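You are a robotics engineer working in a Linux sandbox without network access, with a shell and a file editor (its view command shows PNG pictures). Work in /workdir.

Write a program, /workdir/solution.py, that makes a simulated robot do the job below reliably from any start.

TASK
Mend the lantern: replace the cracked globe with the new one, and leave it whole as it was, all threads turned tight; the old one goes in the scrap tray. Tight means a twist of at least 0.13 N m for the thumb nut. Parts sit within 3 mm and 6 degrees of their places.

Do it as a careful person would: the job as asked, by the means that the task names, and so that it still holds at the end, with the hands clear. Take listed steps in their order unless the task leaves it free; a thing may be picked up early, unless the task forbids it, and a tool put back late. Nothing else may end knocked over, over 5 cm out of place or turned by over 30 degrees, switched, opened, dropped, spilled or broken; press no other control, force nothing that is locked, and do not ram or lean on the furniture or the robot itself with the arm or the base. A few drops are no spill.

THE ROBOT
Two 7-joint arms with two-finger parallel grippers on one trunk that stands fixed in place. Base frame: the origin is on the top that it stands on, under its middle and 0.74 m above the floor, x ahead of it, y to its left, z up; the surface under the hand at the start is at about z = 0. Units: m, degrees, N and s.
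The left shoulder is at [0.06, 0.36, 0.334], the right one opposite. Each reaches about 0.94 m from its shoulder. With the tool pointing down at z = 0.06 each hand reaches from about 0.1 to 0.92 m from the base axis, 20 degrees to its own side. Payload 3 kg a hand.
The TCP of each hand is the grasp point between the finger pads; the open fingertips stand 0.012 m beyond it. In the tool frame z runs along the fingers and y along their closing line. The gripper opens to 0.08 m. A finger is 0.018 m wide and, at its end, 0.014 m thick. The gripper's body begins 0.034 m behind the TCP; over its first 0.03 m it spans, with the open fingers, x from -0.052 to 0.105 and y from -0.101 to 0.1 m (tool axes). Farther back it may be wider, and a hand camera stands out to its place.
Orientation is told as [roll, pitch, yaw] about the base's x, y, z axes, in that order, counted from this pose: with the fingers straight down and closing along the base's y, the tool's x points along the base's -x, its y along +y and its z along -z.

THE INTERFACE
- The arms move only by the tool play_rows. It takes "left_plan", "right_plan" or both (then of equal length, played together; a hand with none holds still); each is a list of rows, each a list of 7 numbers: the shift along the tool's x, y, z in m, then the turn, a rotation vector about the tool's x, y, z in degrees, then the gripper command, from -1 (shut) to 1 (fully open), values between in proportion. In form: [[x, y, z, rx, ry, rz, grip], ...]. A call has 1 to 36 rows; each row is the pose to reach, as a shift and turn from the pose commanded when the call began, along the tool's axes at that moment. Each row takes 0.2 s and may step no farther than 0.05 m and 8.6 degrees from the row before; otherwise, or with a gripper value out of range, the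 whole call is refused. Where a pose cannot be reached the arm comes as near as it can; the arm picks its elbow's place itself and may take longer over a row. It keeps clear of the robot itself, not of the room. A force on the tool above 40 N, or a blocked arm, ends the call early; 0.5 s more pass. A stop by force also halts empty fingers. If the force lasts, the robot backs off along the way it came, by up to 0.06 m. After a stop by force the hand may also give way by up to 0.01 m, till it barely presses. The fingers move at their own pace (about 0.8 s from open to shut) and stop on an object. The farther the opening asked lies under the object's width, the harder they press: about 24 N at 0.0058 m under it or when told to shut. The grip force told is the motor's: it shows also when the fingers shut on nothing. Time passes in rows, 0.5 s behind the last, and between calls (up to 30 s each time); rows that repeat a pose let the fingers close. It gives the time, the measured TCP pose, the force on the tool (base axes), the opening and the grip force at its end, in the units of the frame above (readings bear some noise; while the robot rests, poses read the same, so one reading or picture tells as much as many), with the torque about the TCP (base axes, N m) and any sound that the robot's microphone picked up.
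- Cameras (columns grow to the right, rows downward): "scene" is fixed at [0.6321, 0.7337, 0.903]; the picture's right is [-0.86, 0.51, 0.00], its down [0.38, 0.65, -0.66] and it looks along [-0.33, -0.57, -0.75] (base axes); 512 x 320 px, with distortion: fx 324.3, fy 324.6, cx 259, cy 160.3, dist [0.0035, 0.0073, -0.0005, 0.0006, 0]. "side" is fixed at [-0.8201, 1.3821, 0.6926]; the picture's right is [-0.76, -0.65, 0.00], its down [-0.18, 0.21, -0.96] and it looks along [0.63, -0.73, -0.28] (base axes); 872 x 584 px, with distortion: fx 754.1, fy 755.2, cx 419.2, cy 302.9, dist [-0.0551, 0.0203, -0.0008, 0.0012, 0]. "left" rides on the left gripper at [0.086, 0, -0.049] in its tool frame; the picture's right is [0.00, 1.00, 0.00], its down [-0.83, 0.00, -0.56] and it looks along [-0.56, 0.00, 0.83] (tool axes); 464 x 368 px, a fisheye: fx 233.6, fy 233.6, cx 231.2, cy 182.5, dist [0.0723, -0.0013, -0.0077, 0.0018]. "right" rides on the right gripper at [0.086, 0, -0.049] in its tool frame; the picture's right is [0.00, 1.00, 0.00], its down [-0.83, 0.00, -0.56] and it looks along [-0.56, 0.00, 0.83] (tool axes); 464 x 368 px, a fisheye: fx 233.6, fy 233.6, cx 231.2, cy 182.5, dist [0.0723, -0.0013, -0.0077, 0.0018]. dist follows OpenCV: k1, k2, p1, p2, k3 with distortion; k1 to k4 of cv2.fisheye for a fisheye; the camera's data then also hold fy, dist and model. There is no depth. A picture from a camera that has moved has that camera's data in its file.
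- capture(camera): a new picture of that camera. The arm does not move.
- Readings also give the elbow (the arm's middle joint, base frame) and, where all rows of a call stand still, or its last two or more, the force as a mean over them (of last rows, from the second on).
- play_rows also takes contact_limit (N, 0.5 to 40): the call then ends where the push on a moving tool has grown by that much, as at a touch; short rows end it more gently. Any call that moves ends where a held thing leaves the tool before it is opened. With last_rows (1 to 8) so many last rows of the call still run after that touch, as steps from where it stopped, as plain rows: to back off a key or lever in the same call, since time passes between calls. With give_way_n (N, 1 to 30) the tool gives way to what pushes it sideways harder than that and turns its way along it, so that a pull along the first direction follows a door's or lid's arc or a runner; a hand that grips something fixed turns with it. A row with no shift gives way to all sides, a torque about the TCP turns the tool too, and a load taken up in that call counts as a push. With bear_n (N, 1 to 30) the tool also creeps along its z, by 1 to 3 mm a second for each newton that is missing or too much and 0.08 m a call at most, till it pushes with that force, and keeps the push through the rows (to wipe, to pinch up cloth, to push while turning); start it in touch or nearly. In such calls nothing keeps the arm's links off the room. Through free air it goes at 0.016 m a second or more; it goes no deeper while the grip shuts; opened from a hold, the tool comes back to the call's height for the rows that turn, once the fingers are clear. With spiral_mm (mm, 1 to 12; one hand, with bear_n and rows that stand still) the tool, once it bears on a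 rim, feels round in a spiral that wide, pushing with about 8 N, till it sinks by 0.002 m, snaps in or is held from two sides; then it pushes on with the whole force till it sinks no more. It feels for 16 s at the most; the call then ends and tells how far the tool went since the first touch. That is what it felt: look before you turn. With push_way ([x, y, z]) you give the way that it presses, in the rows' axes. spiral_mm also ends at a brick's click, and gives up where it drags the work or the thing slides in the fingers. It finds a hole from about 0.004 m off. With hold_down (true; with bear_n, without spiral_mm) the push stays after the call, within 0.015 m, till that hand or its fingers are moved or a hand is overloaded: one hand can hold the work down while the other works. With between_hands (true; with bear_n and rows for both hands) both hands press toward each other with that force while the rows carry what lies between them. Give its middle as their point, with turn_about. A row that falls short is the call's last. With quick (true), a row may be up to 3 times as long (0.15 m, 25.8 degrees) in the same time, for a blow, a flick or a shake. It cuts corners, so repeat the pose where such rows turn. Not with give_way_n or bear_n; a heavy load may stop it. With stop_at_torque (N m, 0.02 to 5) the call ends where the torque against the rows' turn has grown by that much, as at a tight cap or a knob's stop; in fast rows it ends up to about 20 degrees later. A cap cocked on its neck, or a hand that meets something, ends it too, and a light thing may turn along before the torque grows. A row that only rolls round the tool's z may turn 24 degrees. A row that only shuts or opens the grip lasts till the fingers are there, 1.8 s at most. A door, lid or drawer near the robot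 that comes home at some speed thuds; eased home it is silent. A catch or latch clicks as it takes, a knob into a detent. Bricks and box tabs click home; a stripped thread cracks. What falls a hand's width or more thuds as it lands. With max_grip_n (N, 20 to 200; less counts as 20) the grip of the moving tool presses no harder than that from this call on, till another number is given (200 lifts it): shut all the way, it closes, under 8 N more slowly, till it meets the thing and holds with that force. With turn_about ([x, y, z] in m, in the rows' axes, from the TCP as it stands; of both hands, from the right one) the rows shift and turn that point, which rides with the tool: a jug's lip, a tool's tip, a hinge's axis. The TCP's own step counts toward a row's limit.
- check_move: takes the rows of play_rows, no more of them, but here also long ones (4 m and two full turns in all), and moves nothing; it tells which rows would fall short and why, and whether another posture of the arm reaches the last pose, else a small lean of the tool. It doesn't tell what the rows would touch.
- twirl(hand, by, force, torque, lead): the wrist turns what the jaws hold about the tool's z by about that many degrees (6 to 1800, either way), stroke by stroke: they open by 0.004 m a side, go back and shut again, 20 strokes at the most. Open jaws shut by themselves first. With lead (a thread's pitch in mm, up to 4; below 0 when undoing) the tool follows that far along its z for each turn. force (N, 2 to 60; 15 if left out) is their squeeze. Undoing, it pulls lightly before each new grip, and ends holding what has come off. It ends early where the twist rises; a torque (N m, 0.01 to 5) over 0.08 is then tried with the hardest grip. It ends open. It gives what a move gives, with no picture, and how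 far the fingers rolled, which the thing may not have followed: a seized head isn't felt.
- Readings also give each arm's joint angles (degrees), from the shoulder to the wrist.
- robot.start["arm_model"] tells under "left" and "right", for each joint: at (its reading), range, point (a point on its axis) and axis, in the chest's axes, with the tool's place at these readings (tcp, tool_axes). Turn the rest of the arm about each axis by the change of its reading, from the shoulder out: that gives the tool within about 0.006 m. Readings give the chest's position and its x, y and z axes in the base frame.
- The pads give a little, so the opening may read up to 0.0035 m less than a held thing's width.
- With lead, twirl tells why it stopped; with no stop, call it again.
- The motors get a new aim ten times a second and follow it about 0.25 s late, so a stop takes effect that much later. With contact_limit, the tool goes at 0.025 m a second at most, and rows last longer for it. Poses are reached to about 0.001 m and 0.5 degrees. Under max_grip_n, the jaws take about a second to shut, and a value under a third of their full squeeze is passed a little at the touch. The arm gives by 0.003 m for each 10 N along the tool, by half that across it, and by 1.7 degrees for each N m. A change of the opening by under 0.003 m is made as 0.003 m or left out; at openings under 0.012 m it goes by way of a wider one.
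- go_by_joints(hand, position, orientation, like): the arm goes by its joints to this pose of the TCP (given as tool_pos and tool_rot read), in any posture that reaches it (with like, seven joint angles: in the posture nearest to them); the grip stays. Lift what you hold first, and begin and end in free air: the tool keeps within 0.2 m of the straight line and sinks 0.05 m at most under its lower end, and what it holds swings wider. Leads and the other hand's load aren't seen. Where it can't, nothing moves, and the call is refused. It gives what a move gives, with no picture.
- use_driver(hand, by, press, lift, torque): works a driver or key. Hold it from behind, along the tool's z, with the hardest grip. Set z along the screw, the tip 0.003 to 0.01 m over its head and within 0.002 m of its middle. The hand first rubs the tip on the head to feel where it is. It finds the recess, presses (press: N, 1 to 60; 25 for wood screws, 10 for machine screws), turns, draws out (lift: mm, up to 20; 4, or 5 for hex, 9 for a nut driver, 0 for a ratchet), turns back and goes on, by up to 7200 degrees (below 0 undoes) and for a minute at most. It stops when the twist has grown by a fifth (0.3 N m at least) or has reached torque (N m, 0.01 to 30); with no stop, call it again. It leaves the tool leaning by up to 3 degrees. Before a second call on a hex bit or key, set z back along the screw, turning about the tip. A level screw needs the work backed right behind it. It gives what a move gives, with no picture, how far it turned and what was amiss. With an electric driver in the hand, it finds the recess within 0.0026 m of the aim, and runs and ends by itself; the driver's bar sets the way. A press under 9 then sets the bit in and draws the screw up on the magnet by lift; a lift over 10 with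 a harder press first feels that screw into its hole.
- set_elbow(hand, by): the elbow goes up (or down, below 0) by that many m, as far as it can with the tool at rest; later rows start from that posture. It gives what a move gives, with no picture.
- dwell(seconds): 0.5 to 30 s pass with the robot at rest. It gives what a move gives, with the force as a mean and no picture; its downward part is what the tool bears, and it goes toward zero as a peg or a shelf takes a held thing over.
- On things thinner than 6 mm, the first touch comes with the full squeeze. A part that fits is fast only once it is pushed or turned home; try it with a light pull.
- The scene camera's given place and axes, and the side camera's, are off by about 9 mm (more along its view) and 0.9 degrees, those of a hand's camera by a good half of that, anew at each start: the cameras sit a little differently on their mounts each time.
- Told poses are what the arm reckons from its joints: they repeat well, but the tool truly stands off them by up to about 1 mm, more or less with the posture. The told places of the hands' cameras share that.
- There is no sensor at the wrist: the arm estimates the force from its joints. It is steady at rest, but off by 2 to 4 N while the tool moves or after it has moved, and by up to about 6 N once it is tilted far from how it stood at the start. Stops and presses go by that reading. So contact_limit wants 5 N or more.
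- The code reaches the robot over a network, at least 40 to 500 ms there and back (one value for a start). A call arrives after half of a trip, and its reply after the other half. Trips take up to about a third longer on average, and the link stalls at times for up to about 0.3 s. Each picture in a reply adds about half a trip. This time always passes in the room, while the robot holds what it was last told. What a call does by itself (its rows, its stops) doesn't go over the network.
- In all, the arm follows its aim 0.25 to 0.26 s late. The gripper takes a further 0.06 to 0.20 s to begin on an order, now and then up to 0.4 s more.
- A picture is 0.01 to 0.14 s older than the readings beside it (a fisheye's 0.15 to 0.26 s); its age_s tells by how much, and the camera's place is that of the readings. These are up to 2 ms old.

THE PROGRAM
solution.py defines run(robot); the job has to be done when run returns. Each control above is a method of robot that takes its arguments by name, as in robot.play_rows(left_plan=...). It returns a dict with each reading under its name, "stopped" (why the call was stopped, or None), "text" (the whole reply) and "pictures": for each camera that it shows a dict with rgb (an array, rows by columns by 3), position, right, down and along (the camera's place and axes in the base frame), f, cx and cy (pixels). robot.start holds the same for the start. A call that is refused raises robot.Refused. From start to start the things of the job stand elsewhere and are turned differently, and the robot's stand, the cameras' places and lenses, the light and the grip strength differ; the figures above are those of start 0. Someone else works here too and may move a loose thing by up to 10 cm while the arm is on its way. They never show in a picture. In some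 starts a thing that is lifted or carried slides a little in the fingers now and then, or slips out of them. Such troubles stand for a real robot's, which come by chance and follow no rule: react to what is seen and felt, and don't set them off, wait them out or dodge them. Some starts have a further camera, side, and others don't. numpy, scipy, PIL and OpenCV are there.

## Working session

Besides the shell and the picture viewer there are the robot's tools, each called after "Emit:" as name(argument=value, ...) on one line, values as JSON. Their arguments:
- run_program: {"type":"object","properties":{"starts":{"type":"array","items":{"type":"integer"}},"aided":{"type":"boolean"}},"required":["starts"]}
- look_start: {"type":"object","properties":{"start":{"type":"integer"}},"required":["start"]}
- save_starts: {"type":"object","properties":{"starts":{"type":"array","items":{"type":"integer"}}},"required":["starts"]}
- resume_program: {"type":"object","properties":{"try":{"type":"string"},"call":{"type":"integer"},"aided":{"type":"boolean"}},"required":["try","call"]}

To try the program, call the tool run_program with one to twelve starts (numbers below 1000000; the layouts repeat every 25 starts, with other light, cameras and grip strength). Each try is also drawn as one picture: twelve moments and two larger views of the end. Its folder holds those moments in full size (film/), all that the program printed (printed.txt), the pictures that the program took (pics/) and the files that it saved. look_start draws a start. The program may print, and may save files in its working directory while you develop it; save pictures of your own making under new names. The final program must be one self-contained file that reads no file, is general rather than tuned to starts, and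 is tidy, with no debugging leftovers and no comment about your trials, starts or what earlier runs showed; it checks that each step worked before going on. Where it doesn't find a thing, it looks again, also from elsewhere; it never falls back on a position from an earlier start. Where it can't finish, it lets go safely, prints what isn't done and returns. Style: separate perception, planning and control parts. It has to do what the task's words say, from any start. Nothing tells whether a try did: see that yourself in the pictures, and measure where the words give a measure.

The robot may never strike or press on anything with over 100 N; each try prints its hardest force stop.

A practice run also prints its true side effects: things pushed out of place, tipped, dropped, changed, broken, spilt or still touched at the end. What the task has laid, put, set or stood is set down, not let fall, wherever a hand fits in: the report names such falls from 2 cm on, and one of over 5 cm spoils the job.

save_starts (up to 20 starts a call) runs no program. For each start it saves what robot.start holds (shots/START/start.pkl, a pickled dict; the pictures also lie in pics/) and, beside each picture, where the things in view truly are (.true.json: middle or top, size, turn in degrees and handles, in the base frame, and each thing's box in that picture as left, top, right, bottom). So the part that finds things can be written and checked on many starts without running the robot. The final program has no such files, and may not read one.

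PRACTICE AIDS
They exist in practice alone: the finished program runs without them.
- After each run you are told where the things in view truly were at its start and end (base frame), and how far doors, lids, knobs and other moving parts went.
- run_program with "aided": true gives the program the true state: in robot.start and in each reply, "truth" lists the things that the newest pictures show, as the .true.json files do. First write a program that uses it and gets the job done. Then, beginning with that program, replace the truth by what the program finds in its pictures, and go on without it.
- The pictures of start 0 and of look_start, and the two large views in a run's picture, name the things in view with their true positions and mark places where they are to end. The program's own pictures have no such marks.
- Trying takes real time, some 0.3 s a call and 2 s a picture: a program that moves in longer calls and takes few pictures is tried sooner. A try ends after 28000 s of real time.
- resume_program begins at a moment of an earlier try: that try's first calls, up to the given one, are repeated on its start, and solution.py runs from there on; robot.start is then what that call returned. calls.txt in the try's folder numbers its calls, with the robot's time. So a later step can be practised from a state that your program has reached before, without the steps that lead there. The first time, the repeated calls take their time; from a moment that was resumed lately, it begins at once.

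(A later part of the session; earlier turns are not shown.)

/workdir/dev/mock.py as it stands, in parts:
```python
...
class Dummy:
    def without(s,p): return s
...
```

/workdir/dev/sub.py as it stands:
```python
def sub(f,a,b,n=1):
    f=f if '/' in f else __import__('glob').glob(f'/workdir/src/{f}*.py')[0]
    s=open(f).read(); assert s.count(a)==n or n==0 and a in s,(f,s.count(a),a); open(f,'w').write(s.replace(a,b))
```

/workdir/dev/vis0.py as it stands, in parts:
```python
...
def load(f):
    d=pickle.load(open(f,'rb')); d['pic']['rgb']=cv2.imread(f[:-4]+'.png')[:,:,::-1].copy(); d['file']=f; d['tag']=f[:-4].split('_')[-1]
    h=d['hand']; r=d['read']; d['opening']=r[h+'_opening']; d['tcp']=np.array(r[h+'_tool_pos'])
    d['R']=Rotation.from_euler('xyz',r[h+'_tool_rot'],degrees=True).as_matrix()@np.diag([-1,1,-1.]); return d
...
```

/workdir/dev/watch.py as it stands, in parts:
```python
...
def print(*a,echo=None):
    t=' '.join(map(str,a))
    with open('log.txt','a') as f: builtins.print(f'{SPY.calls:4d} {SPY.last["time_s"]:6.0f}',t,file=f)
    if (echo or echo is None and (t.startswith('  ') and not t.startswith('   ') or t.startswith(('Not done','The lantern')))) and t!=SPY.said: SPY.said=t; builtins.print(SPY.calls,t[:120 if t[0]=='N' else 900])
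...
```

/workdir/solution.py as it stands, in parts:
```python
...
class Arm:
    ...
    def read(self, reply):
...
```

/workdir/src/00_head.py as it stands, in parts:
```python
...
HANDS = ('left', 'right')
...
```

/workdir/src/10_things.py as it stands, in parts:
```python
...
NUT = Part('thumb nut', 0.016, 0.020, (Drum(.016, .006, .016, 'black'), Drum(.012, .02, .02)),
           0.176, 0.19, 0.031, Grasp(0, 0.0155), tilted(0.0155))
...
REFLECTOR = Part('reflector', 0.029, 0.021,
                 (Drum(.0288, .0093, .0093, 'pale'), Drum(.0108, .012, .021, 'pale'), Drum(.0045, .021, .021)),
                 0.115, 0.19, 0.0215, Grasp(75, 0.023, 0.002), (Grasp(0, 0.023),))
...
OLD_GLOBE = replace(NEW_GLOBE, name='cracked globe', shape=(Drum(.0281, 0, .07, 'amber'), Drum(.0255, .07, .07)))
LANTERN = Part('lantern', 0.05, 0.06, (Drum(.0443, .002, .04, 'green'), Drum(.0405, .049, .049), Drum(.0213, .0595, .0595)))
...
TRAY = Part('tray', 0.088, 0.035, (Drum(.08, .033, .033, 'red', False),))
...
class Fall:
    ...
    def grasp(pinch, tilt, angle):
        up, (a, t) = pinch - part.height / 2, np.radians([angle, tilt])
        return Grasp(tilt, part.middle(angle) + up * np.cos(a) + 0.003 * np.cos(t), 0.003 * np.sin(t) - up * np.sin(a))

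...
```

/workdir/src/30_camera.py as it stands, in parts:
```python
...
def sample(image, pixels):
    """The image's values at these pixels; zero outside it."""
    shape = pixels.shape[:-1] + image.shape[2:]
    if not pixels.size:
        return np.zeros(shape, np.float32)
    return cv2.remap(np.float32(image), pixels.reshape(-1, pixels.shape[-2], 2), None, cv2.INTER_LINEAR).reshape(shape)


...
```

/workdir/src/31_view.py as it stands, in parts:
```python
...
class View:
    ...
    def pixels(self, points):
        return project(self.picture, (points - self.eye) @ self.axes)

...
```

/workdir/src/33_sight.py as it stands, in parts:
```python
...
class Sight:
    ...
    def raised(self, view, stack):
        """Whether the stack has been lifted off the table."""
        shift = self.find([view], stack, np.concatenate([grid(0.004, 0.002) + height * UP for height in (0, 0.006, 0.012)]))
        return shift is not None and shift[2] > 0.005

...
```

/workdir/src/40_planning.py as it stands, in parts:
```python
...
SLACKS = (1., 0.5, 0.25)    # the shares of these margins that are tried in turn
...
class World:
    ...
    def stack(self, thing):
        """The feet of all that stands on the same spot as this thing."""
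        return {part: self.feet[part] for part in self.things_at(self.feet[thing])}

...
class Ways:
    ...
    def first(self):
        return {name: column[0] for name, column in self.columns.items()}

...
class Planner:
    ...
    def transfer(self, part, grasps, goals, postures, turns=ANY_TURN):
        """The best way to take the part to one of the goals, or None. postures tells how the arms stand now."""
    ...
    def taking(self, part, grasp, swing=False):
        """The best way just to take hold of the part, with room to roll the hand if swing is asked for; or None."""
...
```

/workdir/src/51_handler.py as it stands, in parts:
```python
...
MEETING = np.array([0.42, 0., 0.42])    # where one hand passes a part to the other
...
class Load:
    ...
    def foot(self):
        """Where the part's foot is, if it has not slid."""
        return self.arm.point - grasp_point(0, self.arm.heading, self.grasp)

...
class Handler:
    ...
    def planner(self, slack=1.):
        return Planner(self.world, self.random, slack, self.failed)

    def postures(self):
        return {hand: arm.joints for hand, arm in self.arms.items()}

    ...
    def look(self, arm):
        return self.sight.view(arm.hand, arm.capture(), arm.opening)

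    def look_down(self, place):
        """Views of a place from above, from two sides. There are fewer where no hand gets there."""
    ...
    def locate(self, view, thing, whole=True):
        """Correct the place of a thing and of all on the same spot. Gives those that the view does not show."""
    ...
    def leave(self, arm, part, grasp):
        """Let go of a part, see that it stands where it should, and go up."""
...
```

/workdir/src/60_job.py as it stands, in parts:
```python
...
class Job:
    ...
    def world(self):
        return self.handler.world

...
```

```bash
cd /workdir; awk '$1>=43 && $1<=260' runs/054_start209/log.txt | grep -vE "_survey|\[truth\].*(seek|base)" | cut -c1-165 | head -90
```

```text
  43    630       [truth] p012_r_look reflector off [-1.5, -0.6, 2.5] tilt 14
  43    630       find p012_r_look cracked globe 2 shift [-0.1, 0.5, -0.5] q 0.43 top 0.43 err [-1.6, 2.1]
  43    630   the reflector is not to be seen
  44    635      recovered; missing ['reflector'] load None
  44    635 look for the reflector
  50    643       find p014_r_seek cracked globe 2 shift [2.5, -0.6, 0.0] q 0.6 top 0.64 err [0.9, 1.5]
  50    643 put on the reflector
  56    653       find p015_r_base lantern 3 shift [0.1, -0.3, -1.1] q 0.49 top 0.58 err [1.2, 0.3]
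  58    655       find p016_r_base lantern 3 shift [-0.2, 0.2, -1.0] q 0.49 top 0.67 err [1.0, 0.6]
  59    657      right tilt 75 hd 165.0 goal [0.08 0.16 0.12] merit -0.3
  61    659       [truth] p017_r_look reflector off [-3.9, -0.5, 2.5] tilt 14
  61    659       find p017_r_look cracked globe 2 shift [-2.6, -0.2, 1.2] q 0.43 top 0.44 err [-1.8, 1.3]
  63    661       [truth] p018_r_look reflector off [-1.2, -0.3, 2.5] tilt 14
  63    661       find p018_r_look cracked globe 2 shift [-0.0, 0.7, -0.6] q 0.44 top 0.45 err [-1.8, 2.0]
  63    661   the reflector is not to be seen
  64    666      recovered; missing ['reflector'] load None
  64    666 look for the reflector
  72    677       find p020_r_seek cracked globe 2 shift [3.1, -0.7, -0.8] q 0.59 top 0.65 err [1.2, 1.3]
  72    677 put on the reflector
  80    694       find p021_l_base lantern 3 shift [-2.9, 1.1, -0.8] q 0.43 top 0.5 err [-1.9, 1.7]
  82    696       find p022_l_base lantern 3 shift [-0.1, -0.0, -0.9] q 0.46 top 0.6 err [-2.0, 1.7]
  83    698      left tilt 75 hd 165.0 goal [0.08 0.16 0.12] merit -2.1
  85    700       [truth] p023_l_look reflector off [-4.2, -0.3, 2.5] tilt 14
  85    700       find p023_l_look cracked globe 2 shift [-6.0, 1.1, 0.4] q 0.52 top 0.46 err [-4.7, 2.4]
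  87    703       [truth] p024_l_look reflector off [1.7, -1.4, 2.5] tilt 14
  87    703       find p024_l_look cracked globe 2 shift [0.0, 0.1, 0.1] q 0.5 top 0.47 err [-4.7, 2.5]
  87    703   the reflector is not to be seen
  88    708      recovered; missing ['reflector'] load None
  88    708 look for the reflector
  95    718       find p026_l_seek cracked globe 2 shift [0.1, -0.1, 0.6] q 0.64 top 0.68 err [-4.6, 2.4]
  95    718 put on the reflector
  98    723       find p027_l_base lantern 3 shift [-0.1, -0.1, -1.0] q 0.42 top 0.49 err [-2.1, 1.6]
 100    725       find p028_l_base lantern 3 shift [0.4, -0.1, -0.7] q 0.47 top 0.61 err [-1.7, 1.5]
 101    727      left tilt 75 hd 165.0 goal [0.08 0.16 0.12] merit -0.7
 103    728       [truth] p029_l_look reflector off [1.6, -1.4, 2.5] tilt 14
 103    728       find p029_l_look cracked globe 2 shift [-0.0, -0.1, 0.5] q 0.52 top 0.44 err [-4.6, 2.3]
 105    730       [truth] p030_l_look reflector off [1.6, -1.3, 2.5] tilt 14
 105    730       find p030_l_look cracked globe 2 shift [0.3, 0.0, 0.1] q 0.51 top 0.47 err [-4.3, 2.3]
 105    730   the reflector is not to be seen
 106    736      recovered; missing ['reflector'] load None
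 106    736 look for the reflector
 113    745       find p032_l_seek cracked globe 2 shift [-0.4, -0.6, 0.3] q 0.61 top 0.67 err [-4.7, 1.7]
 113    745 put on the reflector
 117    751       find p033_l_base lantern 3 shift [-0.2, 0.5, -1.1] q 0.43 top 0.48 err [-1.9, 2.0]
 119    753       find p034_l_base lantern 3 shift [0.1, -0.2, -1.2] q 0.46 top 0.56 err [-1.8, 1.7]
 120    755      left tilt 75 hd 165.0 goal [0.08 0.16 0.12] merit -1.1
 122    757       [truth] p035_l_look reflector off [1.7, -0.7, 2.5] tilt 14
 122    757       find p035_l_look cracked globe 2 shift [3.1, -0.9, 0.3] q 0.52 top 0.39 err [-1.7, 0.9]
 124    759       [truth] p036_l_look reflector off [-1.3, 0.1, 2.5] tilt 14
 124    759       find p036_l_look cracked globe 2 shift [-0.9, 1.0, 1.5] q 0.53 top 0.43 err [-2.6, 1.9]
 124    759   the reflector is not to be seen
 125    764      recovered; missing ['reflector'] load None
 125    764 look for the reflector
 131    773       find p038_l_seek cracked globe 2 shift [-0.9, 1.2, -0.6] q 0.56 top 0.59 err [-3.4, 3.0]
 131    773 put on the reflector
 142    797       find p039_r_base lantern 3 shift [2.8, -1.5, -1.1] q 0.48 top 0.54 err [1.0, 0.2]
 144    799       find p040_r_base lantern 3 shift [0.1, 0.3, -1.1] q 0.51 top 0.7 err [1.1, 0.5]
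 145    801      right tilt 75 hd 165.0 goal [0.08 0.16 0.12] merit -0.6
 147    802       [truth] p041_r_look reflector off [0.4, -2.0, 2.5] tilt 14
 147    802       find p041_r_look cracked globe 2 shift [5.9, -3.8, 0.4] q 0.45 top 0.34 err [2.5, -0.8]
 149    804       [truth] p042_r_look reflector off [-5.5, 1.8, 2.5] tilt 14
 149    804       find p042_r_look cracked globe 2 shift [-0.5, 1.3, 0.3] q 0.48 top 0.37 err [2.0, 0.5]
 149    804   the reflector is not to be seen
 150    810      recovered; missing ['reflector'] load None
 150    810 look for the reflector
 157    819       find p044_r_seek cracked globe 2 shift [-1.1, 1.5, 0.8] q 0.52 top 0.48 err [0.9, 1.9]
 157    819       fallen p044_r_seek reflector fine 2 0.09 [0.065, 0.073, -0.0] [82.0, -0.0] true [0.104, 0.074, 0.076] 14
 157    819       fallen p044_r_seek reflector fine 2 0.09 [0.065, 0.069, 0.0] [9.0, 180.0] true [0.104, 0.074, 0.076] 14
 157    819       fallen p044_r_seek reflector fine 2 0.54 [0.105, 0.075, 0.065] [-27.0, -0.0] true [0.104, 0.074, 0.076] 14
 157    819       fallen p044_r_seek reflector fine 2 0.75 [0.104, 0.076, 0.068] [-22.0, 14.0] true [0.104, 0.074, 0.076] 14
 157    819 stand the reflector up
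 157    819      right tilt 0 hd -21.876522428877312 goal [0.21 0.06 0.  ] merit 3.6
 159    824       [truth] p045_r_look reflector off [-3.2, -0.6, -2.6] tilt 14
 159    824       fallen p045_r_look reflector fine 1 true [0.104, 0.074, 0.076] 14
 159    824       fallen p045_r_look reflector fine 1 true [0.104, 0.074, 0.076] 14
 159    824       fallen p045_r_look reflector fine 1 0.47 [0.108, 0.074, 0.071] [13.0, 0.0] true [0.104, 0.074, 0.076] 14
 159    824       fallen p045_r_look reflector fine 1 0.71 [0.105, 0.075, 0.07] [337.0, 14.0] true [0.104, 0.074, 0.076] 14
 161    826       [truth] p046_r_look reflector off [-4.2, -0.1, -4.7] tilt 14
 161    826       fallen p046_r_look reflector fine 1 true [0.104, 0.074, 0.076] 14
 161    826       fallen p046_r_look reflector fine 1 true [0.104, 0.074, 0.076] 14
 161    826       fallen p046_r_look reflector fine 1 0.35 [0.109, 0.074, 0.071] [-6.0, 0.0] true [0.104, 0.074, 0.076] 14
 161    826       fallen p046_r_look reflector fine 1 0.60 [0.107, 0.074, 0.07] [338.0, 13.0] true [0.104, 0.074, 0.076] 14
 164    832       shut reflector 20.7
 164    832      carry high False turn 15.0 goal [0.21 0.06 0.  ]
 167    838       [stop] play_rows stopped in row 3 (right hand): the force on the tool changed by as much as was asked; the commanded pose now l
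 167    839       sink gap 3.6 off [0.1, 0.2, 3.6] force [-0.3  0.3  2.1]
 168    839       [stop] play_rows stopped in row 6 (right hand): the force on the tool changed by as much as was asked; the commanded pose now l
 168    841       sink gap 3.6 off [0.1, 0.2, 3.6] force [-0.2  0.8  1.8]
 171    844       find p047_r_left reflector 1 shift [-2.7, 2.1, 1.2] q 0.68 top 0.68 err [1.3, 1.1]
 172    847 put on the reflector
```

```bash
cd /workdir/dev; python3 - <<'E'
from sub import sub
sub('51',"""        views, stack = self.look_down(place), self.world.stack(thing)
        if views and thing not in self.world.lying and (len(stack) > 1 or not thing.fit) and not self.locate(views[0], thing):
""","""        views, stack = self.look_down(place), self.world.stack(thing)
        stacked = LANTERN in stack or TRAY in stack or (thing is OLD_GLOBE and REFLECTOR in stack)
        if views and stacked and thing not in self.world.lying and not self.locate(views[0], thing):
""")
sub('51',"for rise in (0, 0.008)])","for rise in (0, 0.004, 0.008)])")
E
awk '$1>=172 && $1<=250' ../runs/054_start209/log.txt | grep -vE "_survey|\[truth\].*(seek|base)" | cut -c1-150 | head -50
```

```text
 172    847 put on the reflector
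 175    852       find p048_r_base cracked globe 1 shift [1.3, 0.8, -1.4] q 0.79 top 0.79 err [1.2, 1.8]
 177    854       find p049_r_base cracked globe 1 shift [-0.3, -0.8, -0.2] q 0.95 top 0.95 err [0.8, 1.0]
 178    856      right tilt 0 hd 345.0 goal [0.11 0.07 0.06] merit 3.2
 181    860       find p050_r_look reflector 1 shift [-1.8, 0.2, 0.2] q 0.79 top 0.79 err [-0.5, 1.2]
 183    862       find p051_r_look reflector 1 shift [1.7, -0.4, 1.9] q 0.73 top 0.73 err [1.3, 0.8]
 186    868       shut reflector 21.1
 186    868      carry high False turn -60.0 goal [0.109 0.075 0.063]
 187    868       [stop] play_rows stopped in row 5 (right hand): the held thing left the tool; the commanded pose is now the measured one
 187    870   the right hand did not get there: stopped in row 5 (right hand): the held thing left the tool; the commanded pose is now the measured on
 189    877      recovered; missing ['reflector'] load None
 189    877 look for the reflector
 194    883       fallen p053_r_seek reflector fine 2 0.78 [0.252, 0.048, 0.002] [-13.0, -0.0] true [0.252, 0.047, 0.011] 0
 194    883       fallen p053_r_seek reflector fine 2 0.50 [0.252, 0.048, 0.001] [-8.0, 180.0] true [0.252, 0.047, 0.011] 0
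 194    883 put on the reflector
 196    887       find p054_r_base cracked globe 1 shift [0.1, 0.5, -1.2] q 0.79 top 0.79 err [1.0, 1.5]
 198    889       find p055_r_base cracked globe 1 shift [0.1, -0.5, -0.4] q 0.96 top 0.96 err [1.1, 1.0]
 199    891      right tilt 0 hd 240.0 goal [0.11 0.07 0.06] merit 2.1
 202    895       find p056_r_look reflector 1 shift [0.8, -0.4, 0.3] q 0.71 top 0.71 err [1.1, 0.7]
 204    897       find p057_r_look reflector 1 shift [-0.6, -0.5, 1.2] q 0.86 top 0.86 err [0.5, 0.3]
 209    905       shut reflector 21.5
 209    905   there is no way on for the reflector
 212    917      recovered; missing ['reflector'] load None
 212    917 look for the reflector
 217    923       fallen p059_r_seek reflector fine 2 0.71 [0.253, 0.048, 0.002] [-4.0, -0.0] true [0.252, 0.047, 0.011] 0
 217    923       fallen p059_r_seek reflector fine 2 0.50 [0.253, 0.048, 0.001] [-2.0, 180.0] true [0.252, 0.047, 0.011] 0
 217    923 put on the reflector
 222    932       find p060_r_base cracked globe 1 shift [0.6, 0.4, -0.9] q 0.77 top 0.77 err [1.7, 1.4]
 224    934       find p061_r_base cracked globe 1 shift [-0.8, -0.7, -0.2] q 0.94 top 0.94 err [0.9, 0.6]
 225    936      right tilt 0 hd 240.0 goal [0.11 0.07 0.06] merit 2.3
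 227    938       find p062_r_look reflector 1 shift [0.8, -0.1, -0.3] q 0.7 top 0.7 err [2.0, 0.6]
 229    942       find p063_r_look reflector 1 shift [-1.2, -0.9, 1.3] q 0.84 top 0.84 err [0.8, -0.3]
 232    947       shut reflector 21.5
 232    947      carry high False turn 15.0 goal [0.109 0.075 0.063]
 238    954       [stop] play_rows stopped in row 21 (right hand): the force on the tool changed by as much as was asked; the commanded pose now 
 238    958       sink gap -0.3 off [-0.6, -0.7, -0.3] force [ 0.1 -0.3  0.8]
 241    961       find p064_r_left cracked globe 2 shift [0.2, -0.5, -0.0] q 0.71 top 0.72 err [1.2, 0.2]
 242    964 put on the reflector
```

```bash
cd /workdir/dev; cat wayd.py; ls ../runs/054_start209/*.pk; OMP_NUM_THREADS=1 python3 wayd.py ../runs/054_start209/way209.pk 2>&1 | tail -20 | cut -c1-200
```

```text
from terms import *
def wayd(f):
    d=pickle.load(open(f,'rb')); W=World.__new__(World); n=lambda x:{BY[k]:v for k,v in x.items()}
    W.field=d['field'].astype(float); W.feet=n(d['feet']); W.lying=n(d['lying']); W.cramped=n(d['cramped']); p=BY[d['part']]; W.feet[p]=d['foot']; g=eval(d['grasp'])
    print(d['hand'],d['joints'],d['aim'][0],d['tilt'],d['foot'],d['goals'][0],len(d['goals']),W.way_out(p))
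    ways=Ways(W,d['hand'],.1,joints=d['joints'][None],point=d['aim'][0][None],heading=np.array([heading_of(d['aim'][1])]),tilt=np.array([d['tilt']]))
    Planner(W,np.random.default_rng(0),.1).carry_ways(ways,p,g,np.array(d['goals']),ANY_TURN,500); print()
    return W,d
_f=Ways.follow
def f(s,*a,**k):
    r=_f(s,*a,**k); print(len(s),'->',len(r),end='; '); return r
Ways.follow=f
if __name__=='__main__':
    for a in sys.argv[1:]: wayd(a)
../runs/054_start209/way209.pk
right [ 25.4  29.8  31.  140.6 -48.5  19.7  39.7] [0.25265186 0.04706096 0.0233    ] -0.01312135960736241 [2.527e-01 4.750e-02 1.000e-04] [0.10906878 0.07499344 0.063     ] 1 [0. 0. 0.]
50 -> 50; 50 -> 50; 50 -> 16; 16 -> 9; 9 -> 9; 9 -> 4; 4 -> 4; 4 -> 0; 
```

```bash
cd /workdir; cat src/20_kinematics.py src/32_map.py; cat build.sh; ./build.sh; awk 'length>130' solution.py | wc -l; python3 -m pyflakes solution.py 2>&1 | head
```

```text
# ---------------------------------------------------------------- kinematics

# The left arm is the mirror image of the right one, so one chain serves for both.
MIRROR = {'left': np.array([1., -1., 1.]), 'right': np.array([1., 1., 1.])}
ARM_FOOT = np.array([0.06, -0.36, 0.])
LINKS = ((0, 0.334, 0), (0, 0, -1), (0, 0.316, 1), (0.0825, 0, 1),
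         (-0.0825, 0.384, -1), (0, 0, 1), (0.088, 0, 1), (0, 0.207, 0))   # length, offset, twist
JOINT_SIGN = np.array([1., 1., 1., -1., 1., -1., 1.])
JOINT_ZERO = np.array([0., 0., 0., 0., 0., 180., 45.])
JOINT_MIN = np.array([-164., -99., -164., 6., -164., -33., -209.])
JOINT_MAX = np.array([164., 99., 164., 174., 164., 179., 119.])
REST = np.array([-90., 11., 0., 99., 0., 116., 0.])
FINGERS_DOWN = np.diag([-1., 1., -1.])

# Balls that cover the arm: link, place in the link's frame, radius. Link 7 is the tool.
BALLS = np.array(
    [(0, 0, 0, -0.17, .065), (0, 0, 0, -0.11, .062), (0, 0, -0.03, -0.04, .06), (0, 0, -0.075, 0, .062),
     (1, 0, 0, 0.075, .062), (1, 0, 0, 0.02, .06), (1, 0, -0.06, 0.03, .06), (1, 0, -0.12, 0, .06),
     (1, 0, -0.17, 0, .06), (2, 0, 0, -0.11, .06), (2, 0, 0, -0.06, .06), (2, 0.04, 0.03, -0.02, .055),
     (2, 0.0825, 0.06, 0, .058), (2, 0.0825, 0.02, 0, .056), (3, 0, 0, 0.06, .058), (3, 0, 0, 0.02, .056),
     (3, -0.04, 0.03, 0.03, .055), (3, -0.0825, 0.06, 0, .058), (3, -0.0825, 0.11, 0, .058),
     (4, 0, 0, -0.23, .058), (4, 0, 0.03, -0.19, .05), (4, 0, 0.06, -0.15, .042), (4, 0, 0.08, -0.10, .038),
     (4, 0, 0.085, -0.055, .042), (4, 0, 0.082, 0, .054), (4, 0, 0.03, 0, .052), (5, 0, 0, 0.003, .054),
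     (5, 0.045, 0, 0, .047), (5, 0.088, 0.042, 0, .05), (5, 0.088, -0.01, 0, .05),
     (6, 0, 0, 0.075, .05), (6, 0.045, 0.045, 0.085, .03), (6, 0.06, 0.06, 0.085, .022)]
    + [(7, 0, y, z, .034) for y in (-0.071, -0.036, 0, 0.036, 0.071) for z in (-0.064, -0.09)]
    + [(7, 0.086, 0, -0.056, .024), (7, 0.05, 0, -0.08, .018), (7, -0.036, 0, -0.062, .024)]
    + [(7, 0, y, z, r) for s in (-1, 1) for y, z, r in ((s * 0.047, 0.002, .013), (s * 0.062, -0.02, .016))])
BALL_LINK = BALLS[:, 0].astype(int)
BALL_RADIUS = BALLS[:, 4]
# The trunk, with the room that the robot keeps round it, as rounded blocks:
# back, front, middle (of |y|), half width, rounding, top.
TRUNK = ((-0.005, -0.005, 0, 0, 0.053, 0.08), (-0.095, 0.06, 0, 0.026, 0.008, 0.102),
         (-0.07, 0.06, 0.36, 0.075, 0.02, 0.025), (-0.025, 0.06, 0.36, 0, 0.08, 0.04),
         (-0.02, 0.06, 0.36, 0, 0.068, 0.10), (0.06, 0.06, 0.36, 0, 0.092, 0.17))


def level(heading):
    """The level unit vector with this heading."""
    a = np.radians(heading)
    return np.stack([np.cos(a), np.sin(a), np.zeros_like(a)], -1)


def wrapped(angle):
    return (angle + 180) % 360 - 180


def tool_axes(heading, tilt):
    """The tool with its fingers tilted toward the heading and its camera on the upper, far side."""
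    ahead, t = level(heading), np.radians(tilt)[..., None]
    x, z = np.cos(t) * ahead + np.sin(t) * UP, np.sin(t) * ahead - np.cos(t) * UP
    return np.stack([x, np.cross(z, x), z], -1)


def heading_of(axes):
    return np.degrees(np.arctan2(axes[0, 1], -axes[1, 1]))


def tilt_of(axes):
    return np.degrees(np.arctan2(axes[2, 0], -axes[2, 2]))


def link_frames(joints):
    """Origins (n, 8, 3) and axes (n, 8, 3, 3) of the right arm's links and tool."""
    angles = np.radians(np.atleast_2d(joints) * JOINT_SIGN + JOINT_ZERO)
    angles = np.column_stack([angles, np.full(len(angles), np.radians(135.))])
    cos, sin = np.cos(angles)[:, :, None], np.sin(angles)[:, :, None]
    origins, axes = np.empty((len(angles), 8, 3)), np.empty((len(angles), 8, 3, 3))
    origin, (x, y, z) = ARM_FOOT, np.eye(3)
    for i, (length, offset, twist) in enumerate(LINKS):
        if twist:
            y, z = twist * z, -twist * y
        origin = origin + length * x + offset * z
        x, y = cos[:, i] * x + sin[:, i] * y, cos[:, i] * y - sin[:, i] * x
        origins[:, i], axes[:, i, :, 0], axes[:, i, :, 1], axes[:, i, :, 2] = origin, x, y, z
    return origins, axes


def tool_pose(hand, joints):
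    """The TCP and the tool's axes in one posture."""
    origins, axes = link_frames(joints)
    m = MIRROR[hand]
    return origins[0, 7] * m, axes[0, 7] * np.outer(m, m)


def arm_balls(hand, joints):
    """The middles of the balls that cover the arm (n, k, 3), and the TCP (n, 3)."""
    origins, axes = link_frames(joints)
    balls = [origins[:, i, None] + (axes[:, i] @ BALLS[BALL_LINK == i, 1:4].T).transpose(0, 2, 1) for i in range(8)]
    return np.concatenate(balls, 1) * MIRROR[hand], origins[:, 7] * MIRROR[hand]


def solve_ik(hand, joints, position, axes, rounds):
    """Steps of least joint motion toward tool poses, as the arm itself takes them.

    Gives the postures, what they miss the poses by, and how freely the tool can move there.
    """
    m = MIRROR[hand]
    position, axes = position * m, axes * np.outer(m, m)
    for left in range(rounds, -1, -1):
        origins, frames = link_frames(joints)
        twist = np.cross(frames[:, 7], axes, axis=-2).sum(-1) / 2
        error = np.concatenate([position - origins[:, 7], 0.3 * twist], 1)
        spin = frames[:, :7, :, 2] * JOINT_SIGN[:, None]
        jacobian = np.concatenate([np.cross(spin, origins[:, 7:] - origins[:, :7]), 0.3 * spin], 2)
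        gram = jacobian.transpose(0, 2, 1) @ jacobian
        if not left:
            miss = np.linalg.norm(position - origins[:, 7], axis=1) + 0.1 * np.linalg.norm(frames[:, 7] - axes, axis=(1, 2))
            return joints, miss, np.sqrt(np.abs(np.linalg.det(gram))) / 0.027
        step = np.degrees(jacobian @ np.linalg.solve(gram + 2e-5 * np.eye(6), error[:, :, None]))[:, :, 0]
        step *= np.minimum(1, 30 / (1e-9 + np.abs(step).max(1)))[:, None]
        joints = np.clip(joints + step, JOINT_MIN, JOINT_MAX)


def joint_room(joints):
    """How far the joints are from their nearest limit."""
    return np.minimum(joints - JOINT_MIN, JOINT_MAX - joints).min(-1)


def trunk_distance(points):
    """Distance of points from the camera pole and the arms' feet."""
    x, y, z = np.moveaxis(points, -1, 0)
    distance = np.hypot(x + 0.02 + 0.17 * np.maximum(z - 0.1, 0), y) - 0.026
    for back, front, middle, half_width, rounding, top in TRUNK:
        across = np.hypot(x - np.clip(x, back, front), np.maximum(np.abs(np.abs(y) - middle) - half_width, 0)) - rounding
        distance = np.minimum(distance, np.hypot(np.maximum(across, 0), np.maximum(z - top, 0)))
    return distance


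# ---------------------------------------------------------------- perception: the table

MAP_CORNER = np.array([-0.3, -0.9])
MAP_CELL = 0.01
MAP_SHAPE = (121, 181)
TALL, LOW, BEYOND = 0.28, 0.12, 0.06    # the most that stands up: a paper sign, other clutter, things off the table


def map_points():
    """The places of the table map's cells."""
    return np.dstack([np.moveaxis(np.indices(MAP_SHAPE), 0, -1) * MAP_CELL + MAP_CORNER, np.zeros(MAP_SHAPE)])


def map_lookup(values, points):
    index = np.moveaxis((points[..., :2] - MAP_CORNER) / MAP_CELL, -1, 0)
    return ndimage.map_coordinates(values, index, order=1, mode='nearest')


def map_distance(cells):
    """How far each cell is from the nearest of these."""
    return ndimage.distance_transform_edt(~cells) * MAP_CELL if cells.any() else np.ones(MAP_SHAPE)


def patches(cells, least):
    """The cells that lie in patches of at least so many."""
    labels = ndimage.label(cells)[0]
    return cells & (np.bincount(labels.ravel())[labels] >= least)


def usual_hue(views):
    """The commonest hue of the table top between the arms."""
    ground = grid(0.2, 0.01) + [0.3, 0, 0]
    hues = np.concatenate([sample(view.hue, view.pixels(ground))[sample(view.clear, view.pixels(ground)) > 0.99] for view in views])
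    hue = np.median(hues, 0)
    for _ in range(5):
        hue = hues[np.linalg.norm(hues - hue, axis=1) < 0.1].mean(0)
    return hue


def colour_votes(views, colour, points):
    """How many of the views show this colour at each point, and how many show the point at all."""
    votes = [sample(np.dstack([view.colours[colour] * view.clear, view.clear]), view.pixels(points)) for view in views]
    return np.moveaxis(np.sum(votes, 0), -1, 0)


def edge_density(views, things):
    """How full of edges the views are just above each cell, apart from these things (listed with their feet)."""
    views = [view.without(things) for view in views]
    votes = sum(colour_votes(views, 'edge', map_points() + height * UP) for height in (0.02, 0.035, 0.05))
    edges, seen = ndimage.gaussian_filter(votes, (0, 2.5, 2.5))
    return edges / (seen + 3)


def bare_share(views, feet):
    """The share of the views that show each cell bare, or that would without the things that have these feet."""
    bare, seen = colour_votes(views, 'table', map_points())
    near = [np.linalg.norm((map_points() - foot) * LEVEL, axis=-1) < thing.radius + 0.03 for thing, foot in feet.items()]
    return np.where(np.any(near, 0), 1, bare / (seen + 0.01))


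def table_top(views):
    """The cells within the table's edges."""
    labels = ndimage.label(ndimage.binary_opening(colour_votes(views, 'table', map_points())[0] > 0.8, iterations=2))[0]
    bare = labels == 1 + np.bincount(labels.ravel(), minlength=2)[1:].argmax()
    rows, columns = np.nonzero(bare)
    return cv2.fillConvexPoly(np.zeros(MAP_SHAPE, np.uint8), cv2.convexHull(np.column_stack([columns, rows])), 1) > 0


def clutter_heights(views, top, feet):
    """How high things may stand in each cell, apart from the robot and those with known feet.

    Space is empty where a camera sees the bare table through it.
    """
    ground = map_points()
    known = trunk_distance(ground) < 0.06
    for thing, foot in feet.items():
        known |= np.linalg.norm((ground - foot)[..., :2], axis=-1) < thing.radius + 0.04
    (bare, seen), white = colour_votes(views, 'table', ground), colour_votes(views, 'white', ground)[0]
    full = ndimage.binary_opening((bare < 0.7) & ~known, np.ones((3, 3)))
    paper = full & top & (trunk_distance(ground) > 0.15) & (ndimage.uniform_filter(white / (seen + 0.01), 5) > 0.4)
    near_paper = map_distance(patches(ndimage.binary_opening(paper, iterations=2), 200)) < 0.12
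    heights = np.zeros(MAP_SHAPE)
    for height in np.arange(0, TALL, 0.02):
        full &= colour_votes(views, 'table', ground + height * UP)[0] < 0.7
        heights[full] = height + 0.02
        full |= ndimage.binary_dilation(full & near_paper & top, np.ones((3, 3)))
    heights = np.minimum(heights, np.where(near_paper, TALL, np.where(top, LOW, BEYOND)))
    return np.maximum(heights, np.minimum(ndimage.maximum_filter(heights, 3), 0.04))


#!/bin/bash
# build.sh [dev files...] -> solution.py
cd /workdir; cat src/*.py "$@" > solution.py
5
python3.13: No module named pyflakes
```

```bash
cd /workdir/dev; python3 - <<'E'
from sub import sub
sub('52',"""(sum(firm) > 0.45 or len(twists) > 7)
        self.leave()
""","""(sum(firm) > 0.45 or len(twists) > 7)
        print(f'  the thumb nut took a twist of {max(twists):.2f} N m')
        self.leave()
""")
E
for d in ../runs/044_start*; do echo "$(basename $d) $(grep -m1 'stroke' $d/log.txt | grep -m1 -o 'base [-0-9.]*' ; grep -m1 -o 'before: base [-0-9.]*' $d/log.txt) | $(grep -E '^ *[0-9]+ +[0-9]+ +undone' $d/log.txt | head -1| grep -o 'base [-0-9.]*') | $(grep ' tight ' $d/log.txt | tail -1 | grep -o 'base [-0-9.]*' | tr '\n' ' ') | $(grep ' stroke -' $d/log.txt | tail -7 | grep -o 'twist [-0-9.]*' | cut -c7- | tr '\n' ' ')"; done; cd ..; ./build.sh dev/watch.py; awk 'length>130{print FILENAME": "FNR": "length}' src/*.py
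```

```text
044_start115 before: base -103.0 | base -92.0 | base -91.0 base -110.0  | 0.01 0.09 0.1 0.08 0.13 0.09 0.18 
044_start116 before: base -83.0 | base -80.0 | base -79.0 base -101.0  | 0.06 0.1 0.04 0.1 0.18 0.05 0.14 
044_start117 before: base -50.0 | base -35.0 | base -35.0 base -62.0  | 0.04 0.02 0.07 0.02 0.08 0.2 0.24 
044_start118 before: base -92.0 | base -81.0 | base -80.0 base -98.0  | 0.02 -0.05 -0.09 -0.0 0.11 0.17 0.18 
044_start119 before: base -70.0 | base -67.0 |  | 0.01 0.03 0.08 0.1 0.08 0.13 0.1 
044_start120 before: base -63.0 | base -54.0 | base -54.0 base -55.0  | 0.01 0.01 0.02 0.05 0.13 0.17 0.24 
044_start121 before: base -107.0 | base -103.0 | base -103.0 base -122.0  | -0.1 -0.0 -0.02 0.11 0.11 0.12 0.24 
044_start122 before: base -140.0 | base -135.0 | base -135.0 base -148.0  | -0.07 0.02 0.06 0.12 0.12 0.17 0.07 
044_start123 before: base -24.0 | base -14.0 |  | 
044_start124 before: base -114.0 | base -109.0 | base -109.0 base -124.0  | -0.01 -0.02 -0.06 0.05 0.09 0.18 0.2 
044_start126 before: base -98.0 | base -96.0 | base -96.0 base -111.0  | 0.05 0.07 0.04 0.11 0.13 0.06 0.15 
044_start133 before: base -79.0 | base -77.0 | base -78.0 base -98.0  | -0.0 0.07 0.03 0.11 0.1 0.15 0.11 
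src/32_map.py: 33: 132
src/40_planning.py: 366: 132
src/51_handler.py: 296: 135
src/51_handler.py: 380: 136
src/51_handler.py: 404: 133
```

```bash
cd /workdir/dev; python3 - <<'E'
from sub import sub
sub('32',"""    hues = np.concatenate([sample(view.hue, view.pixels(ground))[sample(view.clear, view.pixels(ground)) > 0.99] for view in views])
""","""    hues = np.concatenate([sample(view.hue, view.pixels(ground))[sample(view.clear, view.pixels(ground)) > 0.99]
                           for view in views])
""")
sub('40',"""        found = [self.postures(hand, points, np.full(len(points), heading), grasp.tilt, 10, skip=[part])['point'] for hand in HANDS]
""","""        headings = np.full(len(points), heading)
        found = [self.postures(hand, points, headings, grasp.tilt, 10, skip=[part])['point'] for hand in HANDS]
""")
sub('51',"""        if not free or part is NUT and self.sight.raised(self.look(arm).without([(NUT, self.load.foot())]), self.world.stack(LANTERN)):
""","""        if free and part is NUT:
            free = not self.sight.raised(self.look(arm).without([(NUT, self.load.foot())]), self.world.stack(LANTERN))
        if not free:
""")
sub('51',"""        plan = next(filter(None, (self.planner(slack).transfer(part, grasps, goals, self.postures(), turns) for slack in slacks)), None)
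""","""        plan = first(self.planner(slack).transfer(part, grasps, goals, self.postures(), turns) for slack in slacks)
""")
sub('51',"""plan = next(filter(None, (self.planner(slack).taking(part, grasp) for slack in SLACKS)), None)""","""plan = first(self.planner(slack).taking(part, grasp) for slack in SLACKS)""")
sub('52',"""plan = next(filter(None, (handler.planner(slack).taking(NUT, NUT.fit, swing=True) for slack in SLACKS)), None)""","""plan = first(handler.planner(slack).taking(NUT, NUT.fit, swing=True) for slack in SLACKS)""")
sub('40',"""plan = next(filter(None, (planner.transfer(part, [part.fit], goals, postures) for goals in choices)), None)""","""plan = first(planner.transfer(part, [part.fit], goals, postures) for goals in choices)""")
sub('40',"""def ball_gaps(""","""def first(plans):
    \"\"\"The first of the plans that is not None, if any.\"\"\"
    return next(filter(None, plans), None)


def ball_gaps(""")
sub('51',"""        offer, ready = (planner.postures(arm.hand, [point], [towards], tilt, 300)
                        for arm, point, towards, tilt in ((giver, MEETING, heading, 92), (taker, meet + 0.09 * along, -heading, 88)))
""","""        offer = planner.postures(giver.hand, [MEETING], [heading], 92, 300)
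        ready = planner.postures(taker.hand, [meet + 0.09 * along], [-heading], 88, 300)
""")
E
cd ..; grep -n "\bfirst\b" src/*.py | cut -c1-150
```

```text
src/10_things.py:32:    meets: float = 0.       # and where, on its way down, it first needs to be in line
src/10_things.py:45:    """Grasps from above, the straightest first."""
src/31_view.py:119:                first, last = np.sort(np.clip((foot[2] + [[drum.bottom], [drum.top]] - points[:, 2]) / rays[:, 2], 0, 1), 0)
src/31_view.py:121:                nearest = np.clip(-(offset * rays[:, :2]).sum(1) / np.square(rays[:, :2]).sum(1), first, last)
src/31_view.py:134:    A move is a shift. It may come with a turn about the origin (a rotation vector), which is made first.
src/31_view.py:158:    """The best guess of each group, the likeliest first.
src/40_planning.py:26:def first(plans):
src/40_planning.py:27:    """The first of the plans that is not None, if any."""
src/40_planning.py:77:        """The small first step that frees a part which stands close to something fixed."""
src/40_planning.py:228:    def first(self):
src/40_planning.py:280:        ways = ways.take(entry=ways['joints'], first=ways['heading'])
src/40_planning.py:297:        first, second = (np.where(over, OVER_ROD + max(put.height, part.height), low + put.height)[:, None] * UP
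src/40_planning.py:305:        points = np.stack([out, out * LEVEL + first, bend + first, bend + second, end + second], 1)
src/40_planning.py:344:            way = ways.best(1, cost).first()
src/40_planning.py:348:            plans.append(Plan(ways.hand, grasp, way['entry'], way['first'], merit, way['goal'], way['joints'], lanes))
src/40_planning.py:358:                plans.append(Plan(hand, grasp, ways['entry'][0], ways['first'][0], ways.merit()[0]))
src/40_planning.py:392:                plan = first(planner.transfer(part, [part.fit], goals, postures) for goals in choices)
src/40_planning.py:425:            first, second = vias[clear(start, vias)], vias[clear(vias, goal)]
src/40_planning.py:426:            pairs = np.array([(a, b) for a in first for b in second]).reshape(-1, 2, 7)
src/50_control.py:41:        for first in range(0, len(poses), 36):
src/50_control.py:42:            (origin, axes), some = self.aim, poses[first:first + 36]
src/51_handler.py:170:        """How the part may rest at these places of the table, or on what is near them, the likeliest first."""
src/51_handler.py:222:        """Look for the first thing that is missing: from above its last place, then all over the table."""
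src/51_handler.py:283:                return ways.best(1, ways['effort']).first()
src/51_handler.py:291:        """Lift the load off the rod, and see at first that the lantern stays behind."""
src/51_handler.py:380:        Each hand has its own small error, so the one that is to fit a part first looks for itself at what it goes on.
src/51_handler.py:382:        plan = first(self.planner(slack).transfer(part, grasps, goals, self.postures(), turns) for slack in slacks)
src/51_handler.py:424:        plan = first(self.planner(slack).taking(part, grasp) for slack in SLACKS)
src/52_thread.py:12:        self.arm = self.swing = self.first = self.slack = self.home = None
src/52_thread.py:21:        plan = first(handler.planner(slack).taking(NUT, NUT.fit, swing=True) for slack in SLACKS)
src/52_thread.py:32:        self.first = arm.heading
src/52_thread.py:41:        return self.first + wrapped(self.arm.heading - self.first)
src/52_thread.py:44:        self.arm.roll(self.first - self.heading())
src/60_job.py:14:        self.in_the_way = False    # whether the new globe has to go to another spot first
```

```bash
cd /workdir; sed -i 's/plan = first(/plan = first_plan(/; s/^def first(plans)/def first_plan(plans)/' src/*.py; ./build.sh dev/watch.py; python3 - <<'E'
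import ast,builtins
src=open('/workdir/solution.py').read(); t=ast.parse(src)
defined=set(dir(builtins))
for n in ast.walk(t):
    if isinstance(n,(ast.FunctionDef,ast.ClassDef)): defined.add(n.name)
    elif isinstance(n,ast.Name) and isinstance(n.ctx,ast.Store): defined.add(n.id)
    elif isinstance(n,ast.arg): defined.add(n.arg)
    elif isinstance(n,ast.alias): defined.add((n.asname or n.name).split('.')[0])
    elif isinstance(n,ast.ExceptHandler) and n.name: defined.add(n.name)
print('undefined',{n.id for n in ast.walk(t) if isinstance(n,ast.Name) and n.id not in defined})
import glob,re
s=''.join(open(f).read() for f in sorted(glob.glob('/workdir/src/*.py'))); t=ast.parse(s)
names=[n.name for n in ast.walk(t) if isinstance(n,(ast.FunctionDef,ast.ClassDef))]+[x.id for n in t.body if isinstance(n,ast.Assign) for x in ast.walk(n.targets[0]) if isinstance(x,ast.Name)]
print('unused',[n for n in names if len(re.findall(r'\b'+n+r'\b',s))<2])
E
```

```text
undefined set()
unused ['__len__', '__getitem__']
```

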